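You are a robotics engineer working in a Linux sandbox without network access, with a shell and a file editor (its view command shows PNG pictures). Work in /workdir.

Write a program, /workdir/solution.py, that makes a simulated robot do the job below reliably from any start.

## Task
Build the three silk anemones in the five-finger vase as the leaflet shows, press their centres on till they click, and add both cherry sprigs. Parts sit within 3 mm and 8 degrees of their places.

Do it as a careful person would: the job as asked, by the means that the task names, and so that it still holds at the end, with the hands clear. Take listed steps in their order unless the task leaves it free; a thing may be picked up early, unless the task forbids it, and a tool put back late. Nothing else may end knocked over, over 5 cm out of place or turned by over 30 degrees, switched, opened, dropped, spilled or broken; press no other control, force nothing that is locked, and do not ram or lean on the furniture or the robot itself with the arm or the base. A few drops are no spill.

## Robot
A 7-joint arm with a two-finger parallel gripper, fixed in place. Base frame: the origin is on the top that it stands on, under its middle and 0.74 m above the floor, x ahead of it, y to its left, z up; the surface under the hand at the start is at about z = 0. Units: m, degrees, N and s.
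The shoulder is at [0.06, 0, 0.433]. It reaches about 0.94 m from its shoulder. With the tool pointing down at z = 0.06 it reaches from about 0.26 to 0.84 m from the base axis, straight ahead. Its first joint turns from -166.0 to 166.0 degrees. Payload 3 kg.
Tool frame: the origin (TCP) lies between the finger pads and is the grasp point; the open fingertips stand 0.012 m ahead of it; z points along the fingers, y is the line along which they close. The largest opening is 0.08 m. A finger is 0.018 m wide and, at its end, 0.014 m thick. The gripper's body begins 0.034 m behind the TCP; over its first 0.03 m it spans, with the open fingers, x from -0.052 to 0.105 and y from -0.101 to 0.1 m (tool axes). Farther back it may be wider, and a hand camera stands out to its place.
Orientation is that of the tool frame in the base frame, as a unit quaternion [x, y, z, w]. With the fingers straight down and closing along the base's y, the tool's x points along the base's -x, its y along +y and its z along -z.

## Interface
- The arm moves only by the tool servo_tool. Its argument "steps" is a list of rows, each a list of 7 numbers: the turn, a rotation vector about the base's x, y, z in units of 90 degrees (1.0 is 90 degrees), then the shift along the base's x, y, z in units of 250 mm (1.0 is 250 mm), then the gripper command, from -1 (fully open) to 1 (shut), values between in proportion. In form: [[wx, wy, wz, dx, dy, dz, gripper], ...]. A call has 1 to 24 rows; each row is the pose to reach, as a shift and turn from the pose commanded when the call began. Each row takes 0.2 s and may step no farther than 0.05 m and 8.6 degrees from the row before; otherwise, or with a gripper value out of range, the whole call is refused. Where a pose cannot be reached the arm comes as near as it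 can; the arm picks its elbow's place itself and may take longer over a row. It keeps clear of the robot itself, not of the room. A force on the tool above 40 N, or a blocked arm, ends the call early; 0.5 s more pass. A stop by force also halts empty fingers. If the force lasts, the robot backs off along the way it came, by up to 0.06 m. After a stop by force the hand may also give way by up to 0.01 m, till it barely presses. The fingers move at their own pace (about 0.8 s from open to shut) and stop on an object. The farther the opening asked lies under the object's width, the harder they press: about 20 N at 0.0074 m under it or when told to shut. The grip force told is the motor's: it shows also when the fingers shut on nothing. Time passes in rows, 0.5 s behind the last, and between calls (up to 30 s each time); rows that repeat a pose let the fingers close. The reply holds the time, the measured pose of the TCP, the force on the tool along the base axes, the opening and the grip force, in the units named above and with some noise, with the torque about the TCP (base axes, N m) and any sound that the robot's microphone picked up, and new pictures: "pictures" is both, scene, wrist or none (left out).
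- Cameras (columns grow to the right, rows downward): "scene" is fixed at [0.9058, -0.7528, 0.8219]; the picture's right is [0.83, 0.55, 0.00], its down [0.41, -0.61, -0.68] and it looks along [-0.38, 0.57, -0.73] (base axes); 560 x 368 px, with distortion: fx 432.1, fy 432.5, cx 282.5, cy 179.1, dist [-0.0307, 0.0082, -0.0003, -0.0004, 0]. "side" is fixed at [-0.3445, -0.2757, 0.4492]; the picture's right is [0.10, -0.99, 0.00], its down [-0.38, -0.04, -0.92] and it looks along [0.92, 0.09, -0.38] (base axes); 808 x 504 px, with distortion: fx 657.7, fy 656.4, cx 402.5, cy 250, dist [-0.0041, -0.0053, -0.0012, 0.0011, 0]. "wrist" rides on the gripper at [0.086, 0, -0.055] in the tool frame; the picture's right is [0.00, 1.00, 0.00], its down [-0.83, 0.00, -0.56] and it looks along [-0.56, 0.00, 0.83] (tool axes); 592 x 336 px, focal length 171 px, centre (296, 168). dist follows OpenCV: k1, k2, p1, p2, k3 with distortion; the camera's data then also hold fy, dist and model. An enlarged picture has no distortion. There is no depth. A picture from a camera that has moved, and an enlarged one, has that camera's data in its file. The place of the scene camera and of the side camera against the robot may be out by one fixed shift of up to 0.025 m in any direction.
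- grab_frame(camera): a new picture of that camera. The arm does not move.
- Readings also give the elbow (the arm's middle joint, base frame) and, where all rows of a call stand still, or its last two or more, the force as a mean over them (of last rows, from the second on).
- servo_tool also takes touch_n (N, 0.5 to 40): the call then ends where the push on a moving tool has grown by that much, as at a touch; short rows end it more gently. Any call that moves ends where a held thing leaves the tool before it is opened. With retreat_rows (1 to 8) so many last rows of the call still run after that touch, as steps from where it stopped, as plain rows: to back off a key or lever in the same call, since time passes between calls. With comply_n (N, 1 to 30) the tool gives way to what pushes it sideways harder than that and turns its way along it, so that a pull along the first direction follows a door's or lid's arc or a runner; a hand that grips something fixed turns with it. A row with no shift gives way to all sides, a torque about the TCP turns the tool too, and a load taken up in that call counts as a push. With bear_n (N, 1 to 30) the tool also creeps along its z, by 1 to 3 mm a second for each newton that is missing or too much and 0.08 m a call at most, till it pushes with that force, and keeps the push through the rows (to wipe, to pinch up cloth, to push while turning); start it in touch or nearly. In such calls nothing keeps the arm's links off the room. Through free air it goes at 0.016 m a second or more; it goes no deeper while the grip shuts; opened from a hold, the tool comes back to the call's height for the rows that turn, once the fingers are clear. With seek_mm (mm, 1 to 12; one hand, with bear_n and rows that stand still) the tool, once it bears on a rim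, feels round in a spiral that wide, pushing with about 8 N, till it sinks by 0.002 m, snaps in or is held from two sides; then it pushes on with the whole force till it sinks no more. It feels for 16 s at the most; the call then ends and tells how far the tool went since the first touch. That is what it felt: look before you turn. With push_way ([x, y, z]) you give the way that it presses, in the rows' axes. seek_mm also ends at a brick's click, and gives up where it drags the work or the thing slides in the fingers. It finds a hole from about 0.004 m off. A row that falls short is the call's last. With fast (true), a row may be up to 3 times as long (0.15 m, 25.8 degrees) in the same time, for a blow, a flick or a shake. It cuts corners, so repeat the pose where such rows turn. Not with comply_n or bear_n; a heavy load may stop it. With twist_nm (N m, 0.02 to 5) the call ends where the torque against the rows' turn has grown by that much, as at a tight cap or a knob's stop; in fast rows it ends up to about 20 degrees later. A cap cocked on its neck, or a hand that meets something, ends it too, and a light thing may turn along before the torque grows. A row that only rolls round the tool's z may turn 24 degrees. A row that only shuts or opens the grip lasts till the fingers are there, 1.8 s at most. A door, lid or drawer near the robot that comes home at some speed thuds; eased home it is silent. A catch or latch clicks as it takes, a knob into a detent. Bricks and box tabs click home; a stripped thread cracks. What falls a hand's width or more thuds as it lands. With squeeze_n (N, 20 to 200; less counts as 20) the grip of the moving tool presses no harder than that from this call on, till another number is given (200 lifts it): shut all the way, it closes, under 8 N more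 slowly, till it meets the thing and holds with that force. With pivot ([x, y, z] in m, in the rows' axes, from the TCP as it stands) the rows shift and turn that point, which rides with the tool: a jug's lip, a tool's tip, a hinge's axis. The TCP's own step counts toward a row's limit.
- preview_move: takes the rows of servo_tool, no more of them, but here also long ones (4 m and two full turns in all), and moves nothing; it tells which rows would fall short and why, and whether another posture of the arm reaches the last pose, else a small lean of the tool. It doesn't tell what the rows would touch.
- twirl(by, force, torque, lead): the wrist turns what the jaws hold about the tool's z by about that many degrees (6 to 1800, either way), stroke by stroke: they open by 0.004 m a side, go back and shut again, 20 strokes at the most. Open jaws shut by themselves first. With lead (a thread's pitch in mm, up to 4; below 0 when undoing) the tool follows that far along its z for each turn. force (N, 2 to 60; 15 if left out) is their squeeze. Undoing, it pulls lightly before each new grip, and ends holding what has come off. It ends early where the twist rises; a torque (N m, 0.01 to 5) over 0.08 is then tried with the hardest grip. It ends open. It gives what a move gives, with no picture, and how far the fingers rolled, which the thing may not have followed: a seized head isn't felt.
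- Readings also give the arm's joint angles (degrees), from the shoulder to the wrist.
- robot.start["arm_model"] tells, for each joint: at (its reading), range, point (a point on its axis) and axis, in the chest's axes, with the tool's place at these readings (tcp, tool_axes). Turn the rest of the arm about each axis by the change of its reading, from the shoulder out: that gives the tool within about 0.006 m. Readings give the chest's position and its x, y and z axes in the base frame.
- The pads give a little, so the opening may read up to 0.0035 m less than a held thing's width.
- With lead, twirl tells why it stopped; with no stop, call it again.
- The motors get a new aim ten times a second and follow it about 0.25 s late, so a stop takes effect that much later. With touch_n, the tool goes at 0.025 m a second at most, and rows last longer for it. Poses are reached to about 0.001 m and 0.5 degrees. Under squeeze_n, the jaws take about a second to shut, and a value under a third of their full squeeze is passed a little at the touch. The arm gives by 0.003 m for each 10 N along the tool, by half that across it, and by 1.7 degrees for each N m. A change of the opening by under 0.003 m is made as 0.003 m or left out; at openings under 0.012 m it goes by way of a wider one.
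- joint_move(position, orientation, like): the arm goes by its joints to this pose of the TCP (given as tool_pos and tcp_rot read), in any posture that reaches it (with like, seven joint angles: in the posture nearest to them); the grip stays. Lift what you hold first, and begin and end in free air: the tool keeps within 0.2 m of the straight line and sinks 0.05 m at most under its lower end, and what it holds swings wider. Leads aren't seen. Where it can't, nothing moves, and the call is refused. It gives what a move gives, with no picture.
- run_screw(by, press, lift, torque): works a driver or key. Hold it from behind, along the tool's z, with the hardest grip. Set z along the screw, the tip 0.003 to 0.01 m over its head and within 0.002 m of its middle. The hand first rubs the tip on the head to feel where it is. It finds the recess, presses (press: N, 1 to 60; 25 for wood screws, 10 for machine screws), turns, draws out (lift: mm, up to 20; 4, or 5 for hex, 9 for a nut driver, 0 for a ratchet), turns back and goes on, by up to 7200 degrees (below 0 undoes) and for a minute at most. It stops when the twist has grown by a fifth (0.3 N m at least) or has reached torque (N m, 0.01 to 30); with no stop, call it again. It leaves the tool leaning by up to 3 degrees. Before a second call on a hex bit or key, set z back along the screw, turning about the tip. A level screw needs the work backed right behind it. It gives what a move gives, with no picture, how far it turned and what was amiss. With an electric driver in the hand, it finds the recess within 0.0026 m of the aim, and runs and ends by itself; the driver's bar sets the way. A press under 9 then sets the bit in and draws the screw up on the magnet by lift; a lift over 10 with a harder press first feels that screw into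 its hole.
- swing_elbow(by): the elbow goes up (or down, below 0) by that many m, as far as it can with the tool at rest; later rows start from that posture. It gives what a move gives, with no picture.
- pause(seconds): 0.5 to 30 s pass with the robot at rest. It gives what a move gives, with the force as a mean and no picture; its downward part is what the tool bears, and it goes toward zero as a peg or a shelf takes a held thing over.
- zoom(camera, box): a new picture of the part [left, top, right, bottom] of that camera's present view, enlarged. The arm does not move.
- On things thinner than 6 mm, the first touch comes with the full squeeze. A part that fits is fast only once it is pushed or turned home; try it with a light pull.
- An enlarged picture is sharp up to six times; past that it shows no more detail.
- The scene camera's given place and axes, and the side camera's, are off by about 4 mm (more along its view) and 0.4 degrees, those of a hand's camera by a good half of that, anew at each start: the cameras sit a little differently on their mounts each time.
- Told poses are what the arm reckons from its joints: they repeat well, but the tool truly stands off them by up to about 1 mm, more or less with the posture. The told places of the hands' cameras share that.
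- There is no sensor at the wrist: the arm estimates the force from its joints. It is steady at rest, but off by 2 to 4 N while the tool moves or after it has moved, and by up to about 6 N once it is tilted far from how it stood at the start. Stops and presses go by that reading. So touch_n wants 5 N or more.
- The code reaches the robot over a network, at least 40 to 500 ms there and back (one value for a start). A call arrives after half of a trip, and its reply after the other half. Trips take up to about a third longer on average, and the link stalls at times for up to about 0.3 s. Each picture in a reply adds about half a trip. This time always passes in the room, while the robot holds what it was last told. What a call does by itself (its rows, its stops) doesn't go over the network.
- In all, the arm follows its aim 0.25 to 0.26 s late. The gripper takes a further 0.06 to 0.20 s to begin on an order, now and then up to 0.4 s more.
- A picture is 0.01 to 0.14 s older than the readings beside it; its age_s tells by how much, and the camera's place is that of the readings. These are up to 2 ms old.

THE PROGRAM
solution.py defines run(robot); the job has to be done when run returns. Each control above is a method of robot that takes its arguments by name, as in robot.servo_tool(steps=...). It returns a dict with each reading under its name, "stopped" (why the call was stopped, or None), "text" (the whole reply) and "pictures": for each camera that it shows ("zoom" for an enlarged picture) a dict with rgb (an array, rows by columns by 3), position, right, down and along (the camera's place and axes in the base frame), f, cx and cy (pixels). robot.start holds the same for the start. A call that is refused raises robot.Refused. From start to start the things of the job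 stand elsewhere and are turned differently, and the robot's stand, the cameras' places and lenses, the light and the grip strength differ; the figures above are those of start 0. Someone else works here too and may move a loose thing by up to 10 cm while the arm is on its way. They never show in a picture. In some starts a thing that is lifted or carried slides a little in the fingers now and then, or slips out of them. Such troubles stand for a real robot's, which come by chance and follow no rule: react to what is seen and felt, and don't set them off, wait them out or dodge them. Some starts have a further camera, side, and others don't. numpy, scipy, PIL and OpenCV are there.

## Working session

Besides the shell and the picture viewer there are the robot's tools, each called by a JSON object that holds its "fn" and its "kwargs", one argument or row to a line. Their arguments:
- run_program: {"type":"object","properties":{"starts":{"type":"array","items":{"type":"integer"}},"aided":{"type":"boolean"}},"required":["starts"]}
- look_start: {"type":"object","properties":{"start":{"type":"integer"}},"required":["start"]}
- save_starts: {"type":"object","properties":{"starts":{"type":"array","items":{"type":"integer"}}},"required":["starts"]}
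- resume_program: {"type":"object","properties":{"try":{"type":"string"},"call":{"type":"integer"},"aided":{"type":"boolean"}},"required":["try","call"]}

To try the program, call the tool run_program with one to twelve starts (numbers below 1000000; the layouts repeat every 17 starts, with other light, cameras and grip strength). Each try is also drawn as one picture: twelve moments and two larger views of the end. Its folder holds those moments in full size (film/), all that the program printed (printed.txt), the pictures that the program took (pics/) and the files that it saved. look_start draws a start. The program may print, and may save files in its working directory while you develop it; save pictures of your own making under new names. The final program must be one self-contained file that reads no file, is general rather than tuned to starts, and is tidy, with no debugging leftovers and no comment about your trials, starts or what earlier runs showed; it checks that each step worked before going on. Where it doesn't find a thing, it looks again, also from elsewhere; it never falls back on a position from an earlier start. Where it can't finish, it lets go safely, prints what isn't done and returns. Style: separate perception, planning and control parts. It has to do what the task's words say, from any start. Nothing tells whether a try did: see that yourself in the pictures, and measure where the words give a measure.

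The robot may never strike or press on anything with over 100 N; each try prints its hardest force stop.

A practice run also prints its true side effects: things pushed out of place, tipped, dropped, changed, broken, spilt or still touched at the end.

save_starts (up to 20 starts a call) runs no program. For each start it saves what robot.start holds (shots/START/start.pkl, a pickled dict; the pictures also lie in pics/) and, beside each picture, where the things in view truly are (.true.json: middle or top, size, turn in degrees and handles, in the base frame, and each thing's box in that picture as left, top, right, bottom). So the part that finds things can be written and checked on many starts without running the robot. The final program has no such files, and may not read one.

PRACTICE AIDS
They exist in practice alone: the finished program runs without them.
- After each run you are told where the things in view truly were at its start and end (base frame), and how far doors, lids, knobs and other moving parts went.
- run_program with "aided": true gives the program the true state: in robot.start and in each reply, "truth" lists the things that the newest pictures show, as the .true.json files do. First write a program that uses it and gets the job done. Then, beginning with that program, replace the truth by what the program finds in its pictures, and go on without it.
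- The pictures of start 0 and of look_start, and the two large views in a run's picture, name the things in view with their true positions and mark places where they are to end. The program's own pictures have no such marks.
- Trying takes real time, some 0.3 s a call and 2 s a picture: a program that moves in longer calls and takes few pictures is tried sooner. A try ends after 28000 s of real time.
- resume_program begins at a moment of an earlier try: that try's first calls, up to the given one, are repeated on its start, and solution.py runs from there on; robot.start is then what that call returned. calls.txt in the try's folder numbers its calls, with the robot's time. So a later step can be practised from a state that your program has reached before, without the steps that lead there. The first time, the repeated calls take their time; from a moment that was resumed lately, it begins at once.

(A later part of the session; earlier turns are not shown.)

```bash
cd /workdir; wc -l dev/src/*.py; cat dev/src/00_head.py dev/src/10_geometry.py dev/src/15_things.py
```

```text
    13 dev/src/00_head.py
   113 dev/src/10_geometry.py
   182 dev/src/15_things.py
   120 dev/src/20_pictures.py
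   205 dev/src/22_survey.py
   249 dev/src/24_fit.py
   289 dev/src/26_parts.py
   402 dev/src/30_kinematics.py
   214 dev/src/34_plans.py
   118 dev/src/40_control.py
   425 dev/src/50_task.py
  2330 total
"""Builds three silk anemones and two cherry sprigs in a five-finger vase."""
from dataclasses import dataclass, field, replace
from functools import cached_property
from itertools import chain

import cv2
import numpy as np
from numpy.lib.stride_tricks import sliding_window_view
from scipy import ndimage
from scipy.optimize import least_squares, minimize
from scipy.sparse.csgraph import dijkstra
from scipy.spatial.distance import cdist
from scipy.spatial.transform import Rotation

# ======================================================================================
# Geometry
# ======================================================================================

UP = np.array([0.0, 0.0, 1.0])


def unit(v):
    v = np.asarray(v, float)
    return v / np.maximum(np.linalg.norm(v, axis=-1, keepdims=True), 1e-12)


def turn(rotvec):
    return Rotation.from_rotvec(rotvec).as_matrix()


def rotvec_of(matrix):
    return Rotation.from_matrix(matrix).as_rotvec()


def angle_between(a, b):
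    """Angle in degrees."""
    return np.degrees(np.arccos(np.clip(np.sum(unit(a) * unit(b), -1), -1.0, 1.0)))


def heading(yaw):
    return np.stack([np.cos(yaw), np.sin(yaw), np.zeros_like(yaw)], -1)


def frame_about(axis):
    """Rotation that takes the base's z to this axis by the shortest way."""
    side = np.cross(UP, axis)
    if np.linalg.norm(side) < 1e-9:
        return np.eye(3) if axis[2] > 0 else np.diag([1.0, -1.0, -1.0])
    return turn(unit(side) * np.radians(angle_between(UP, axis)))


def circle(centre, axis, radius, count=48):
    t = np.arange(count) * 2 * np.pi / count
    return centre + radius * heading(t) @ frame_about(unit(axis)).T


def segment(a, b, spacing):
    count = max(2, int(np.ceil(np.linalg.norm(np.subtract(b, a)) / spacing)) + 1)
    return np.linspace(a, b, count)


def sheet(corner, edge_a, edge_b, spacing):
    zero = np.zeros(3)
    a, b = segment(zero, edge_a, spacing), segment(zero, edge_b, spacing)
    return (corner + a[:, None] + b[None]).reshape(-1, 3)


def tool_rotation(yaw, pitch=0.0, axis=UP):
    """Tool pointing against the axis, its camera facing along yaw; a pitch (degrees) above 0
    swings the fingers the way the camera faces."""
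    yaw, pitch = np.broadcast_arrays(np.asarray(yaw, float), np.radians(pitch))
    spin = turn(yaw.reshape(-1, 1) * UP)
    lean = turn(pitch.reshape(-1, 1) * np.array([0.0, -1.0, 0.0]))
    result = frame_about(axis) @ spin @ np.diag([-1.0, 1.0, -1.0]) @ lean
    return result.reshape(yaw.shape + (3, 3))


@dataclass
class Pose:
    """Place and turn of the tool in the base frame."""
    p: np.ndarray
    R: np.ndarray

    def to_base(self, points):
        return self.p + np.asarray(points) @ self.R.T

    def to_tool(self, points):
        return (np.asarray(points) - self.p) @ self.R

    def shifted(self, shift):
        return Pose(self.p + shift, self.R)


@dataclass
class Spot:
    """A round part: the middle of its foot and the direction from there to its top."""
    foot: np.ndarray
    axis: np.ndarray

    def at(self, height):
        return self.foot + np.multiply.outer(height, self.axis)

    def in_tool(self, pose):
        return Spot(pose.to_tool(self.foot), self.axis @ pose.R)

    def in_base(self, pose):
        return Spot(pose.to_base(self.foot), pose.R @ self.axis)


@dataclass
class Grid:
    """Square cells over the table's plane; rows run along y and columns along x."""
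    low: np.ndarray
    high: np.ndarray
    cell: float

    def points(self, height=0.0):
        x, y = np.meshgrid(*(np.arange(a, b, self.cell) for a, b in zip(self.low, self.high)))
        return np.dstack([x, y, np.full_like(x, height)])

    def place(self, column_row):
        xy = self.low + np.asarray(column_row) * self.cell
        return np.concatenate([xy, np.zeros_like(xy[..., :1])], -1)

    def index(self, points):
        return (np.asarray(points)[..., :2] - self.low) / self.cell

# ======================================================================================
# The things of the job: their shapes, and what is known of where they are
# ======================================================================================

def balls(points, radius):
    points = np.reshape(points, (-1, 3))
    return np.column_stack([points, np.broadcast_to(radius, len(points))])


@dataclass(frozen=True, eq=False)
class Kind:
    """A round part; its outline is a list of (height, radius) from the foot up."""
    name: str
    outline: tuple
    hold: float              # the height on it to which the fingertips reach when it stands
    waist: float             # the height at which it is taken when it has fallen over
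    widths: tuple            # the least and the most that the grip reads on it
    pitches: tuple           # the tool's pitches against its axis at which it can be seen and placed
    rise: float = 0.0        # the height of its hub, on which the next part rests
    play: float = 0.0        # how far it sits above the hub under it

    @property
    def height(self):
        return self.outline[-1][0]

    @property
    def radius(self):
        return max(radius for _, radius in self.outline)

    def radius_at(self, height):
        return np.interp(height, *np.transpose(self.outline))

    @cached_property
    def spheres(self):
        """Spheres that cover the part as it stands at the origin."""
        found = []
        for height in np.linspace(0.001, self.height - 0.001, int(self.height / 0.004) + 2):
            radius = self.radius_at(height)
            if radius < 0.005:
                found.append(balls(UP * height, radius))
            else:
                found.append(balls(circle(UP * height, UP, radius - 0.001, int(radius / 0.0008)), 0.0015))
                found.append(balls(UP * height, min(radius, 0.008, self.height - height)))
        return np.vstack(found)


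PIN_LENGTH, PIN_RADIUS, COLLAR_RADIUS, SHAFT_RADIUS = 0.0263, 0.0028, 0.0068, 0.0035


def stem_kind(name, length):
    seat = length - PIN_LENGTH
    outline = ((0, SHAFT_RADIUS), (seat - 0.0084, SHAFT_RADIUS), (seat - 0.0024, COLLAR_RADIUS), (seat, COLLAR_RADIUS),
               (seat + 1e-5, PIN_RADIUS), (length - 0.003, PIN_RADIUS), (length, 0.00135))
    return Kind(name, outline, hold=seat + 0.002, waist=length - 0.05, widths=(0.001, 0.012), pitches=(-95, 95))


LONG_STEM, SHORT_STEM = stem_kind("long stem", 0.154), stem_kind("short stem", 0.118)
SPRIG = Kind("sprig", ((0, SHAFT_RADIUS), (0.066, SHAFT_RADIUS), (0.07, 0.0095), (0.114, 0.0095)),
             hold=0.099, waist=0.092, widths=(0.004, 0.023), pitches=(-30, 95))
CALYX = Kind("calyx", ((0, 0.01), (0.01, 0.0137)),
             hold=0.002, waist=0.008, widths=(0.018, 0.031), pitches=(-60, 25), rise=0.01)
LARGE_RING = Kind("large ring", ((0, 0.013), (0.006, 0.022), (0.013, 0.028), (0.018, 0.03)),
                  hold=0.005, waist=0.015, widths=(0.045, 0.064), pitches=(-60, 14), rise=0.0036, play=0.0004)
SMALL_RING = Kind("small ring", ((0, 0.012), (0.006, 0.018), (0.012, 0.0215), (0.016, 0.0225)),
                  hold=0.0095, waist=0.013, widths=(0.033, 0.049), pitches=(-60, 12), rise=0.0036, play=0.0003)
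CENTRE = Kind("centre", ((0, 0.0077), (0.005, 0.0079), (0.012, 0.0086), (0.0145, 0.0079), (0.017, 0.006),
                         (0.019, 0.0035), (0.02, 0.001)),
              hold=0.009, waist=0.01, widths=(0.011, 0.021), pitches=(-60, 30), rise=0.02, play=0.001)
HUB_RADIUS, HOLE_RADIUS, BEADS_HEIGHT, BEADS_RADIUS = 0.0105, 0.0032, 0.012, 0.0098
STEMS, RINGS = (LONG_STEM, SHORT_STEM), (LARGE_RING, SMALL_RING)
RODS = STEMS + (SPRIG,)


@dataclass(eq=False)
class Part:
    kind: Kind
    colour: str
    spot: Spot
    sunk: float = 0.0        # how much of its foot is hidden in the rack or the vase

    def __str__(self):
        return f"{self.colour} {self.kind.name}" if self.kind in RINGS else self.kind.name

    @property
    def middle(self):
        return self.spot.at(self.kind.height / 2)

    def spheres(self):
        local = self.kind.spheres
        return balls(self.spot.foot + local[:, :3] @ frame_about(self.spot.axis).T, local[:, 3])


@dataclass
class Fixture:
    """Something that stands on the table: its middle there and the heading of its long side."""
    middle: np.ndarray
    yaw: float

    @property
    def along(self):
        return heading(self.yaw)

    @property
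    def across(self):
        return heading(self.yaw + np.pi / 2)

    def place(self, local):
        return self.middle + np.asarray(local) @ np.stack([self.along, self.across, UP])

    def local(self, points):
        return (points - self.middle) @ np.stack([self.along, self.across, UP], 1)

    def spheres(self):
        local = self.shape()
        return balls(self.place(local[:, :3]), local[:, 3])


class Table(Fixture):
    HALF = np.array([0.6, 0.35])

    def room(self, points):
        """Distance from the nearest edge, below 0 off the table."""
        return (self.HALF - np.abs(self.local(points)[..., :2])).min(-1)

    def share(self, along, across):
        """The place at these shares of the way from the middle to the edges."""
        return self.place([*(self.HALF * [along, across]), 0.0])

    def grid(self, cell):
        corners = np.array([self.share(along, across)[:2] for along in (1, -1) for across in (1, -1)])
        return Grid(corners.min(0), corners.max(0), cell)


class Vase(Fixture):
    SIZE = (0.22, 0.076)
    MOUTHS = np.array([(-0.0839, 0, 0.07605), (-0.0418, 0, 0.0769), (0, 0, 0.0772),
                       (0.0418, 0, 0.0769), (0.0839, 0, 0.07605)])
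    LEANS = np.radians([-15.2, -7.5, 0.0, 7.5, 15.2])
    RIM_RADIUS, FUNNEL_RADIUS, BORE_RADIUS, FUNNEL_DEPTH = 0.0115, 0.0066, 0.00407, 0.0026
    DEPTH = 0.0283

    def mouth(self, tube):
        lean = self.LEANS[tube]
        return Spot(self.place(self.MOUTHS[tube]), self.along * np.sin(lean) + UP * np.cos(lean))

    @classmethod
    def shape(cls):
        found = [balls(segment([-0.06, 0, 0.02], [0.06, 0, 0.02], 0.012), 0.039),
                 balls([(-0.082, 0, 0.024), (0.082, 0, 0.024)], 0.031)]
        for tube in range(5):
            mouth = cls(np.zeros(3), 0.0).mouth(tube)
            found += [balls(mouth.at(np.array([-0.012, -0.02, -0.028])), 0.0125),
                      balls(circle(mouth.at(-0.002), mouth.axis, 0.01, 12), 0.0025)]
        return np.vstack(found)


class Rack(Fixture):
    SIZE, HEIGHT, FLOOR, BORE_RADIUS = (0.222, 0.044), 0.024, 0.006, 0.0042
    HOLES = np.arange(-2, 3) * 0.044

    def hole(self, index):
        return Spot(self.place([self.HOLES[index], 0, self.FLOOR]), UP)

    @classmethod
    def shape(cls):
        length, width = np.subtract(cls.SIZE, 0.008)
        top = sheet(np.array([-length / 2, -width / 2, cls.HEIGHT - 0.004]), [length, 0, 0], [0, width, 0], 0.009)
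        return np.vstack([balls(top, 0.006), balls(segment([-0.09, 0, 0.003], [0.09, 0, 0.003], 0.012), 0.023)])


class Leaflet(Fixture):
    """Its middle is that of the front edge; it leans back towards across."""
    WIDTH, DEPTH, TOP = 0.422, 0.19, np.array([0.0, 0.151, 0.265])

    @classmethod
    def shape(cls):
        left, width = np.array([0.008 - cls.WIDTH / 2, 0.01, -0.005]), [cls.WIDTH - 0.016, 0, 0]
        back = left + [0, cls.DEPTH - 0.02, 0]
        return np.vstack([balls(sheet(left, width, cls.TOP, 0.02), 0.016),
                          balls(sheet(back, width, left + cls.TOP - back, 0.03), 0.02),
                          balls(sheet(left, width, back - left, 0.025), 0.016)])
```

```bash
cd /workdir; cat dev/src/20_pictures.py dev/src/22_survey.py
```

```text
# ======================================================================================
# Perception: pictures and colours
# ======================================================================================

# For each colour, the margins by which the tones a and b lie inside its bounds.
COLOURS = {
    "table": lambda a, b: [(a - 0.075) / 0.05, (b + 0.24) / 0.08, (0.16 - b) / 0.1, (a + b + 0.05) / 0.07],
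    "red": lambda a, b: [(-0.5 - a) / 0.3, (b + 0.38) / 0.1, (0.2 - b) / 0.08],
    "blue": lambda a, b: [(b - 0.24) / 0.16, (a + 0.08) / 0.1],
    "green": lambda a, b: [(-0.25 - b) / 0.12, (a - 0.06) / 0.08],
    "pink": lambda a, b: [(-0.2 - a) / 0.15, (b - 0.04) / 0.08],
    "wood": lambda a, b: [(-0.04 - a) / 0.08, (-0.3 - b) / 0.1],
    "bark": lambda a, b: [(-0.12 - a) / 0.1, (0.02 - b) / 0.1],
    "gold": lambda a, b: [(-0.04 - a) / 0.08, (-0.55 - b) / 0.15],
    "plain": lambda a, b: [(0.075 - a) / 0.05, (a + 0.3) / 0.08, (b + 0.38) / 0.08, (0.26 - b) / 0.08],
}


class Picture:
    """A picture with its camera. Pixel coordinates have the first pixel's middle at (0.5, 0.5)."""

    def __init__(self, data, error=None, tool=None, opening=None, cast=None):
        self.data, self.tool, self.opening, self.cast = data, tool, opening, cast
        self.rgb = np.asarray(data["rgb"])
        self.size = np.array(self.rgb.shape[1::-1], float)
        self.focal = np.array([data["f"], data.get("fy", data["f"])], float)
        self.centre = np.array([data["cx"], data["cy"]], float)
        self.dist = data.get("dist")
        self._colours = {}
        u, _, v = np.linalg.svd(np.stack([data["right"], data["down"], data["along"]], 1))
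        self.told = Pose(np.array(data["position"], float), u @ v)
        self.correct(np.zeros(6) if error is None else error)

    def correct(self, error):
        """Apply the camera's mounting error: a shift and a turn in its own axes."""
        self.error, self.eye, self.R = error, self.told.to_base(error[:3]), self.told.R @ turn(error[3:])
        return self

    def project(self, points):
        local = (np.asarray(points) - self.eye) @ self.R
        xy = local[..., :2] / np.maximum(local[..., 2:], 1e-4)
        if self.dist is not None:
            k1, k2, p1, p2, k3 = self.dist
            x, y = np.moveaxis(np.clip(xy, -1.6, 1.6), -1, 0)
            r2 = x * x + y * y
            xy = xy * (1 + r2 * (k1 + r2 * (k2 + r2 * k3)))[..., None] + np.stack(
                [2 * p1 * x * y + p2 * (r2 + 2 * x * x), p1 * (r2 + 2 * y * y) + 2 * p2 * x * y], -1)
        return self.centre + self.focal * xy

    def rays(self, uv):
        xy = (np.asarray(uv) - self.centre) / self.focal
        return unit(np.concatenate([xy, np.ones_like(xy[..., :1])], -1) @ self.R.T)

    def on_plane(self, uv, point, normal=UP):
        rays = self.rays(uv)
        return self.eye + rays * (((point - self.eye) @ normal) / (rays @ normal))[..., None]

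    def inside(self, uv, border=1.0):
        return np.all((uv > border) & (uv < self.size - border), -1)

    def scale(self, point):
        """Pixels for a metre at this point."""
        return self.focal[0] / max((point - self.eye) @ self.R[:, 2], 1e-3)

    def sample(self, image, uv):
        """Values of an image of this picture's size at many places."""
        flat = np.clip(np.reshape(uv, (-1, 2)) - 0.5, -9, 9000).astype(np.float32)
        count, width = len(flat), 512
        flat = np.resize(flat, (-(-max(count, 1) // width), width, 2))
        values = cv2.remap(image, flat, None, cv2.INTER_LINEAR, borderMode=cv2.BORDER_REPLICATE)
        return values.reshape((-1,) + image.shape[2:])[:count].reshape(np.shape(uv)[:-1] + image.shape[2:])

    def behind_hand(self, points, grow=0.0006):
        """Which points the robot's own fingers or hand cover in this picture."""
        hidden = np.zeros(np.shape(points)[:-1], bool)
        if self.tool is None:
            return hidden
        eye = self.tool.to_tool(self.eye)
        way = self.tool.to_tool(points) - eye
        way = np.where(np.abs(way) < 1e-9, 1e-9, way)
        for low, high in hand_boxes(self.opening)[:7]:
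            a, b = (low - grow - eye) / way, (high + grow - eye) / way
            enter, leave = np.minimum(a, b).max(-1), np.maximum(a, b).min(-1)
            hidden |= (enter < leave) & (enter > 0) & (enter < 1)
        return hidden

    @cached_property
    def smooth(self):
        return cv2.GaussianBlur(self.rgb.astype(np.float32), (0, 0), 0.7)

    @cached_property
    def raw_tones(self):
        """Log of green over red, of blue over green and of the brightest channel."""
        logs = np.log(self.smooth + 4)
        return np.dstack([logs[..., 1] - logs[..., 0], logs[..., 2] - logs[..., 1], logs.max(2)])

    def own_cast(self):
        """How far the tones of the table, the greenest wide surface in view, are off their due."""
        a, b = self.raw_tones[..., 0], self.raw_tones[..., 1]
        teal = (a > 0.05) & (np.abs(b) < 0.22) & (a + b > -0.06)
        if teal.mean() < 0.03:
            return np.zeros(3)
        teal &= a > np.percentile(a[teal], 85) - 0.1
        return np.array([np.median(a[teal]) - 0.22, np.median(b[teal]) + 0.05, 0.0])

    @cached_property
    def tones(self):
        return (self.raw_tones - (self.own_cast() if self.cast is None else self.cast)).astype(np.float32)

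    def colour(self, name):
        """1 where the picture clearly has this colour, 0 where it clearly has not."""
        if name not in self._colours:
            margins = COLOURS[name](self.tones[..., 0], self.tones[..., 1])
            self._colours[name] = np.clip(0.5 + np.minimum.reduce(margins) / 2, 0, 1).astype(np.float32)
        return self._colours[name]

    def colour_at(self, name, points, unseen=np.nan):
        uv = self.project(points)
        return np.where(self.inside(uv), self.sample(self.colour(name), uv), unseen)


# ======================================================================================
# Perception: finding the things in pictures from above
# ======================================================================================

def solid_share(pictures, points, colours):
    """Above 0 where no picture shows bare table, by the share of them that show these colours."""
    bare = np.array([picture.colour_at("table", points) for picture in pictures])
    share = np.array([sum(picture.colour_at(name, points) for name in colours) for picture in pictures])
    views = np.isfinite(bare).sum(0)
    return (1 - np.nan_to_num(bare).max(0)) * np.minimum(np.nansum(share, 0) / np.maximum(views, 1) * 1.5, 1)


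def patch(low, high, weight, spacing=0.004):
    """Points that fill a rectangle, with weights that sum to the given one."""
    points = sheet(np.array([*low, 0.0]), [high[0] - low[0], 0, 0], [0, high[1] - low[1], 0], spacing)
    return balls(points, weight / len(points))


def bar_pattern(length, width, squareness):
    """Weighted points that score 1 on a lone bar of this size."""
    points = patch((-length / 2 - 0.016, -width / 2 - 0.016), (length / 2 + 0.016, width / 2 + 0.016), 1)[:, :3]

    def within(grow):
        return np.sum(np.abs(points[:, :2] / [length / 2 + grow, width / 2 + grow]) ** squareness, 1) < 1
    inner, band = within(0), within(0.016) & ~within(0)
    return balls(points, inner / inner.sum() - band / band.sum())[inner | band]


def match_pattern(evidence, grid, pattern, yaws):
    """Where the weighted points score most on the map: (score, middle, yaw)."""
    evidence = evidence.astype(np.float32)
    reach = int(np.linalg.norm(pattern[:, :2], axis=1).max() / grid.cell) + 2
    best = (-np.inf, None, None)
    for yaw in yaws:
        cells = np.rint(Fixture(np.zeros(3), yaw).place(pattern[:, :3])[:, :2] / grid.cell).astype(int) + reach
        kernel = np.zeros((2 * reach + 1,) * 2, np.float32)
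        np.add.at(kernel, (cells[:, 1], cells[:, 0]), pattern[:, 3])
        _, score, _, cell = cv2.minMaxLoc(cv2.filter2D(evidence, -1, kernel, borderType=cv2.BORDER_CONSTANT))
        best = max(best, (score, grid.place(np.array(cell, float)), yaw), key=lambda found: found[0])
    smooth = cv2.GaussianBlur(evidence, (0, 0), 1.0)

    def loss(x):
        cells = grid.index(Fixture(best[1] + [x[0], x[1], 0], best[2] + 10 * x[2]).place(pattern[:, :3]))
        return -ndimage.map_coordinates(smooth, cells.T[::-1], order=1) @ pattern[:, 3]
    x = minimize(loss, np.zeros(3), method="Nelder-Mead",
                 options={"initial_simplex": np.eye(4, 3) * 0.003, "xatol": 2e-4, "fatol": 1e-3}).x
    return best[0], best[1] + [x[0], x[1], 0], best[2] + 10 * x[2]


def find_table(pictures):
    grid = Grid(np.array([-1.0, -1.2]), np.array([1.6, 1.4]), 0.01)
    teal = np.array([picture.colour_at("table", grid.points()) for picture in pictures])
    evidence = np.where(np.isfinite(teal).any(0), np.nan_to_num(teal).max(0) - 0.3, 0.0)
    pattern = np.vstack([patch(-Table.HALF, Table.HALF, 3.0, 0.01),
                         patch(-Table.HALF - 0.04, Table.HALF + 0.04, -1.75, 0.01)])
    score, middle, yaw = match_pattern(evidence, grid, pattern, np.radians(range(0, 180, 2)))
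    return Table(middle, yaw) if score > 0.3 else None


def find_vase(pictures, table):
    grid = table.grid(0.004)
    points = grid.points(0.03)
    evidence = solid_share(pictures, points, ["plain"]) * (table.room(points) > 0)
    score, middle, yaw = match_pattern(evidence, grid, bar_pattern(*Vase.SIZE, 2.8), np.radians(range(0, 180, 4)))
    return Vase(middle, yaw) if score > 0.5 else None


def find_rack(pictures, table, vase):
    grid = table.grid(0.004)
    points = grid.points(Rack.HEIGHT - 0.004)
    evidence = solid_share(pictures, points, ["wood", "green", "pink"]) * (table.room(points) > 0.01)
    if vase is not None:
        evidence *= np.any(np.abs(vase.local(points)[..., :2]) > np.multiply(Vase.SIZE, 0.45), -1)
    score, middle, yaw = match_pattern(evidence, grid, bar_pattern(*Rack.SIZE, 12), np.radians(range(0, 180, 3)))
    return Rack(middle, yaw) if score > 0.45 else None


def find_leaflet(pictures, table):
    grid = table.grid(0.005)
    points = grid.points(0.002)
    evidence = solid_share(pictures, points, ["plain"]) * (table.room(points) > 0)
    evidence *= box_gaps(np.array([STAND]) + [[-0.04], [0.04]], points + UP * 0.08) > 0
    evidence -= np.max([picture.colour_at("table", points, 0.0) for picture in pictures], 0)
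    half = Leaflet.WIDTH / 2
    pattern = np.vstack([patch((-half, 0.002), (half, 0.15), 0.5), patch((-half, 0.002), (half, 0.016), 0.5),
                         patch((-half, -0.02), (half, -0.002), -0.7),
                         patch((-half - 0.03, -0.01), (-half - 0.002, 0.06), -0.15),
                         patch((half + 0.002, -0.01), (half + 0.03, 0.06), -0.15)])
    score, middle, yaw = match_pattern(evidence, grid, pattern, np.radians(range(0, 360, 3)))
    return Leaflet(middle, yaw) if score > 1.2 else None


def rod_evidence(pictures, spot, colour, low, high):
    """How surely the colour runs along the spot's axis between two heights, in each picture."""
    shares = []
    for picture in pictures:
        points = spot.at(np.linspace(low, high, 8))
        side = unit(np.cross(spot.axis, points[0] - picture.eye))
        values = picture.colour_at(colour, points[:, None] + np.linspace(-0.005, 0.005, 7)[:, None] * side)
        if np.isfinite(values).all() and angle_between(picture.eye - points[0], spot.axis) > 12:
            shares.append(values.max(1).mean())
    return float(np.percentile(shares, 30)) if shares else 0.0


def find_racked(pictures, rack):
    """The stems and sprigs that stand in the rack."""
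    holes = [rack.hole(index) for index in range(len(Rack.HOLES))]
    pink, green, tall = (np.array([rod_evidence(pictures, hole, *test) for hole in holes])
                         for test in (("pink", 0.082, 0.108), ("green", 0.05, 0.1), ("green", 0.118, 0.14)))
    sprigs = [i for i in np.argsort(green - pink)[:2] if pink[i] > 0.45]
    stems = [i for i in np.argsort(-tall) if i not in sprigs and green[i] > 0.4][:3]
    kinds = {i: LONG_STEM if i == stems[0] and tall[i] > 0.4 else SHORT_STEM for i in stems}
    return [Part(kinds.get(i, SPRIG), "green" if i in kinds else "pink", holes[i], Rack.HEIGHT - Rack.FLOOR)
            for i in stems + sprigs]


@dataclass
class Blob:
    """A patch of one colour, measured on the table."""
    colour: str
    middle: np.ndarray
    length: float
    width: float
    slant: float         # of the line of sight, in degrees from upright
    free: float          # the share of its outline that borders on bare table


def blobs_in(picture, table, blockers):
    masks = {name: picture.colour(name) > 0.5 for name in ("red", "blue", "green", "pink")}
    hubs = ndimage.binary_dilation(ndimage.binary_fill_holes(masks["red"] | masks["blue"] | masks["green"]))
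    masks["plain"] = (picture.colour("plain") > 0.5) & ~hubs
    found = []
    for colour, mask in masks.items():
        mask = ndimage.binary_closing(mask, iterations=3) if colour == "pink" else mask
        mask = ndimage.binary_opening(mask, np.ones((2, 2))).astype(np.uint8)
        for contour in cv2.findContours(mask, cv2.RETR_EXTERNAL, cv2.CHAIN_APPROX_NONE)[0]:
            uv = contour[:, 0] + 0.5
            if len(uv) < 10 or not picture.inside(uv, 2).all() or np.any(picture.rays(uv)[:, 2] > -0.4):
                continue
            outline = picture.on_plane(uv, UP * (0.014 if colour in ("red", "blue") else 0.011))
            (x, y), sides, _ = cv2.minAreaRect((outline[:, :2] * 1000).astype(np.float32))
            middle = np.array([x / 1000, y / 1000, 0.0])
            width, length = np.sort(sides) / 1000 + 1 / picture.scale(middle)
            if table.room(middle) < 0 or width < 0.005 or not 0.009 < length < 0.19:
                continue
            if hidden_by(blockers, picture.eye, outline[::3]).mean() > 0.45 or picture.behind_hand(outline).any():
                continue
            around = outline + unit((outline - middle) * [1, 1, 0]) * 0.007
            free = np.mean(picture.colour_at("table", around, 0.0) > 0.3)
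            if colour == "plain":
                inner = picture.sample(picture.tones, (uv + uv.mean(0)) / 2)[:, 2]
                outer = picture.sample(picture.tones, picture.project(around))[:, 2]
                darker = np.median(outer) - np.median(inner)
                name = "dark" if darker > (0.1 if length < 0.035 else 0.6) else "white"
            else:
                name = colour
            found.append(Blob(name, middle, length, width, angle_between(picture.eye - middle, UP), free))
    return found


def kind_of(blob):
    """The small part that the blob is, if it is one that stands by itself."""
    size = blob.width if blob.slant > 25 else (blob.width + blob.length) / 2
    if blob.length > min(1.7 * blob.width + 0.006, 0.085) or blob.free < 0.5 or blob.colour == "pink":
        return None
    if blob.colour == "dark":
        return CENTRE if 0.01 < size < 0.027 else None
    if blob.colour == "green":
        return CALYX if 0.018 < size < 0.036 else None
    return None if size < 0.033 else SMALL_RING if size < 0.0515 else LARGE_RING


def find_loose(pictures, table, blockers):
    """The small parts that lie on the table, the best seen first."""
    groups = []
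    for blob in sorted((blob for picture in pictures for blob in blobs_in(picture, table, blockers) if kind_of(blob)),
                       key=lambda blob: blob.slant):
        group = next((group for group in groups if group[0].colour == blob.colour
                      and np.linalg.norm(group[0].middle - blob.middle) < 0.016), None)
        group.append(blob) if group else groups.append([blob])
    parts = []
    for group in sorted(groups, key=len, reverse=True):
        weights = np.array([np.cos(np.radians(blob.slant)) ** 6 for blob in group])
        middle = weights @ [blob.middle for blob in group] / weights.sum()
        bare = [picture.colour_at("table", circle(middle + UP * 0.008, UP, 0.004, 8)).mean() > 0.8
                for picture in pictures]
        kinds = [kind_of(blob) for blob in group]
        kind = max(kinds, key=lambda kind: weights[[other is kind for other in kinds]].sum())
        if sum(bare) < len(group):
            parts.append(Part(kind, group[0].colour, Spot(middle, UP)))
    return parts


def likely_places(kind, colour, pictures, table, blockers):
    """Where on the table the pictures show something of this part's colour and size."""
    size = 0.045 if kind is SPRIG else max(kind.height, 2 * kind.radius)
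    groups = []
    for blob in sorted((blob for picture in pictures for blob in blobs_in(picture, table, blockers)),
                       key=lambda blob: abs(blob.length - size) / size + blob.slant / 100 - blob.free):
        if blob.colour == colour and 0.55 * size < blob.length < 1.7 * size + 0.005 and blob.free > 0.15:
            if all(np.linalg.norm(blob.middle - other) > 0.02 for other in groups):
                groups.append(blob.middle)
    return groups
```

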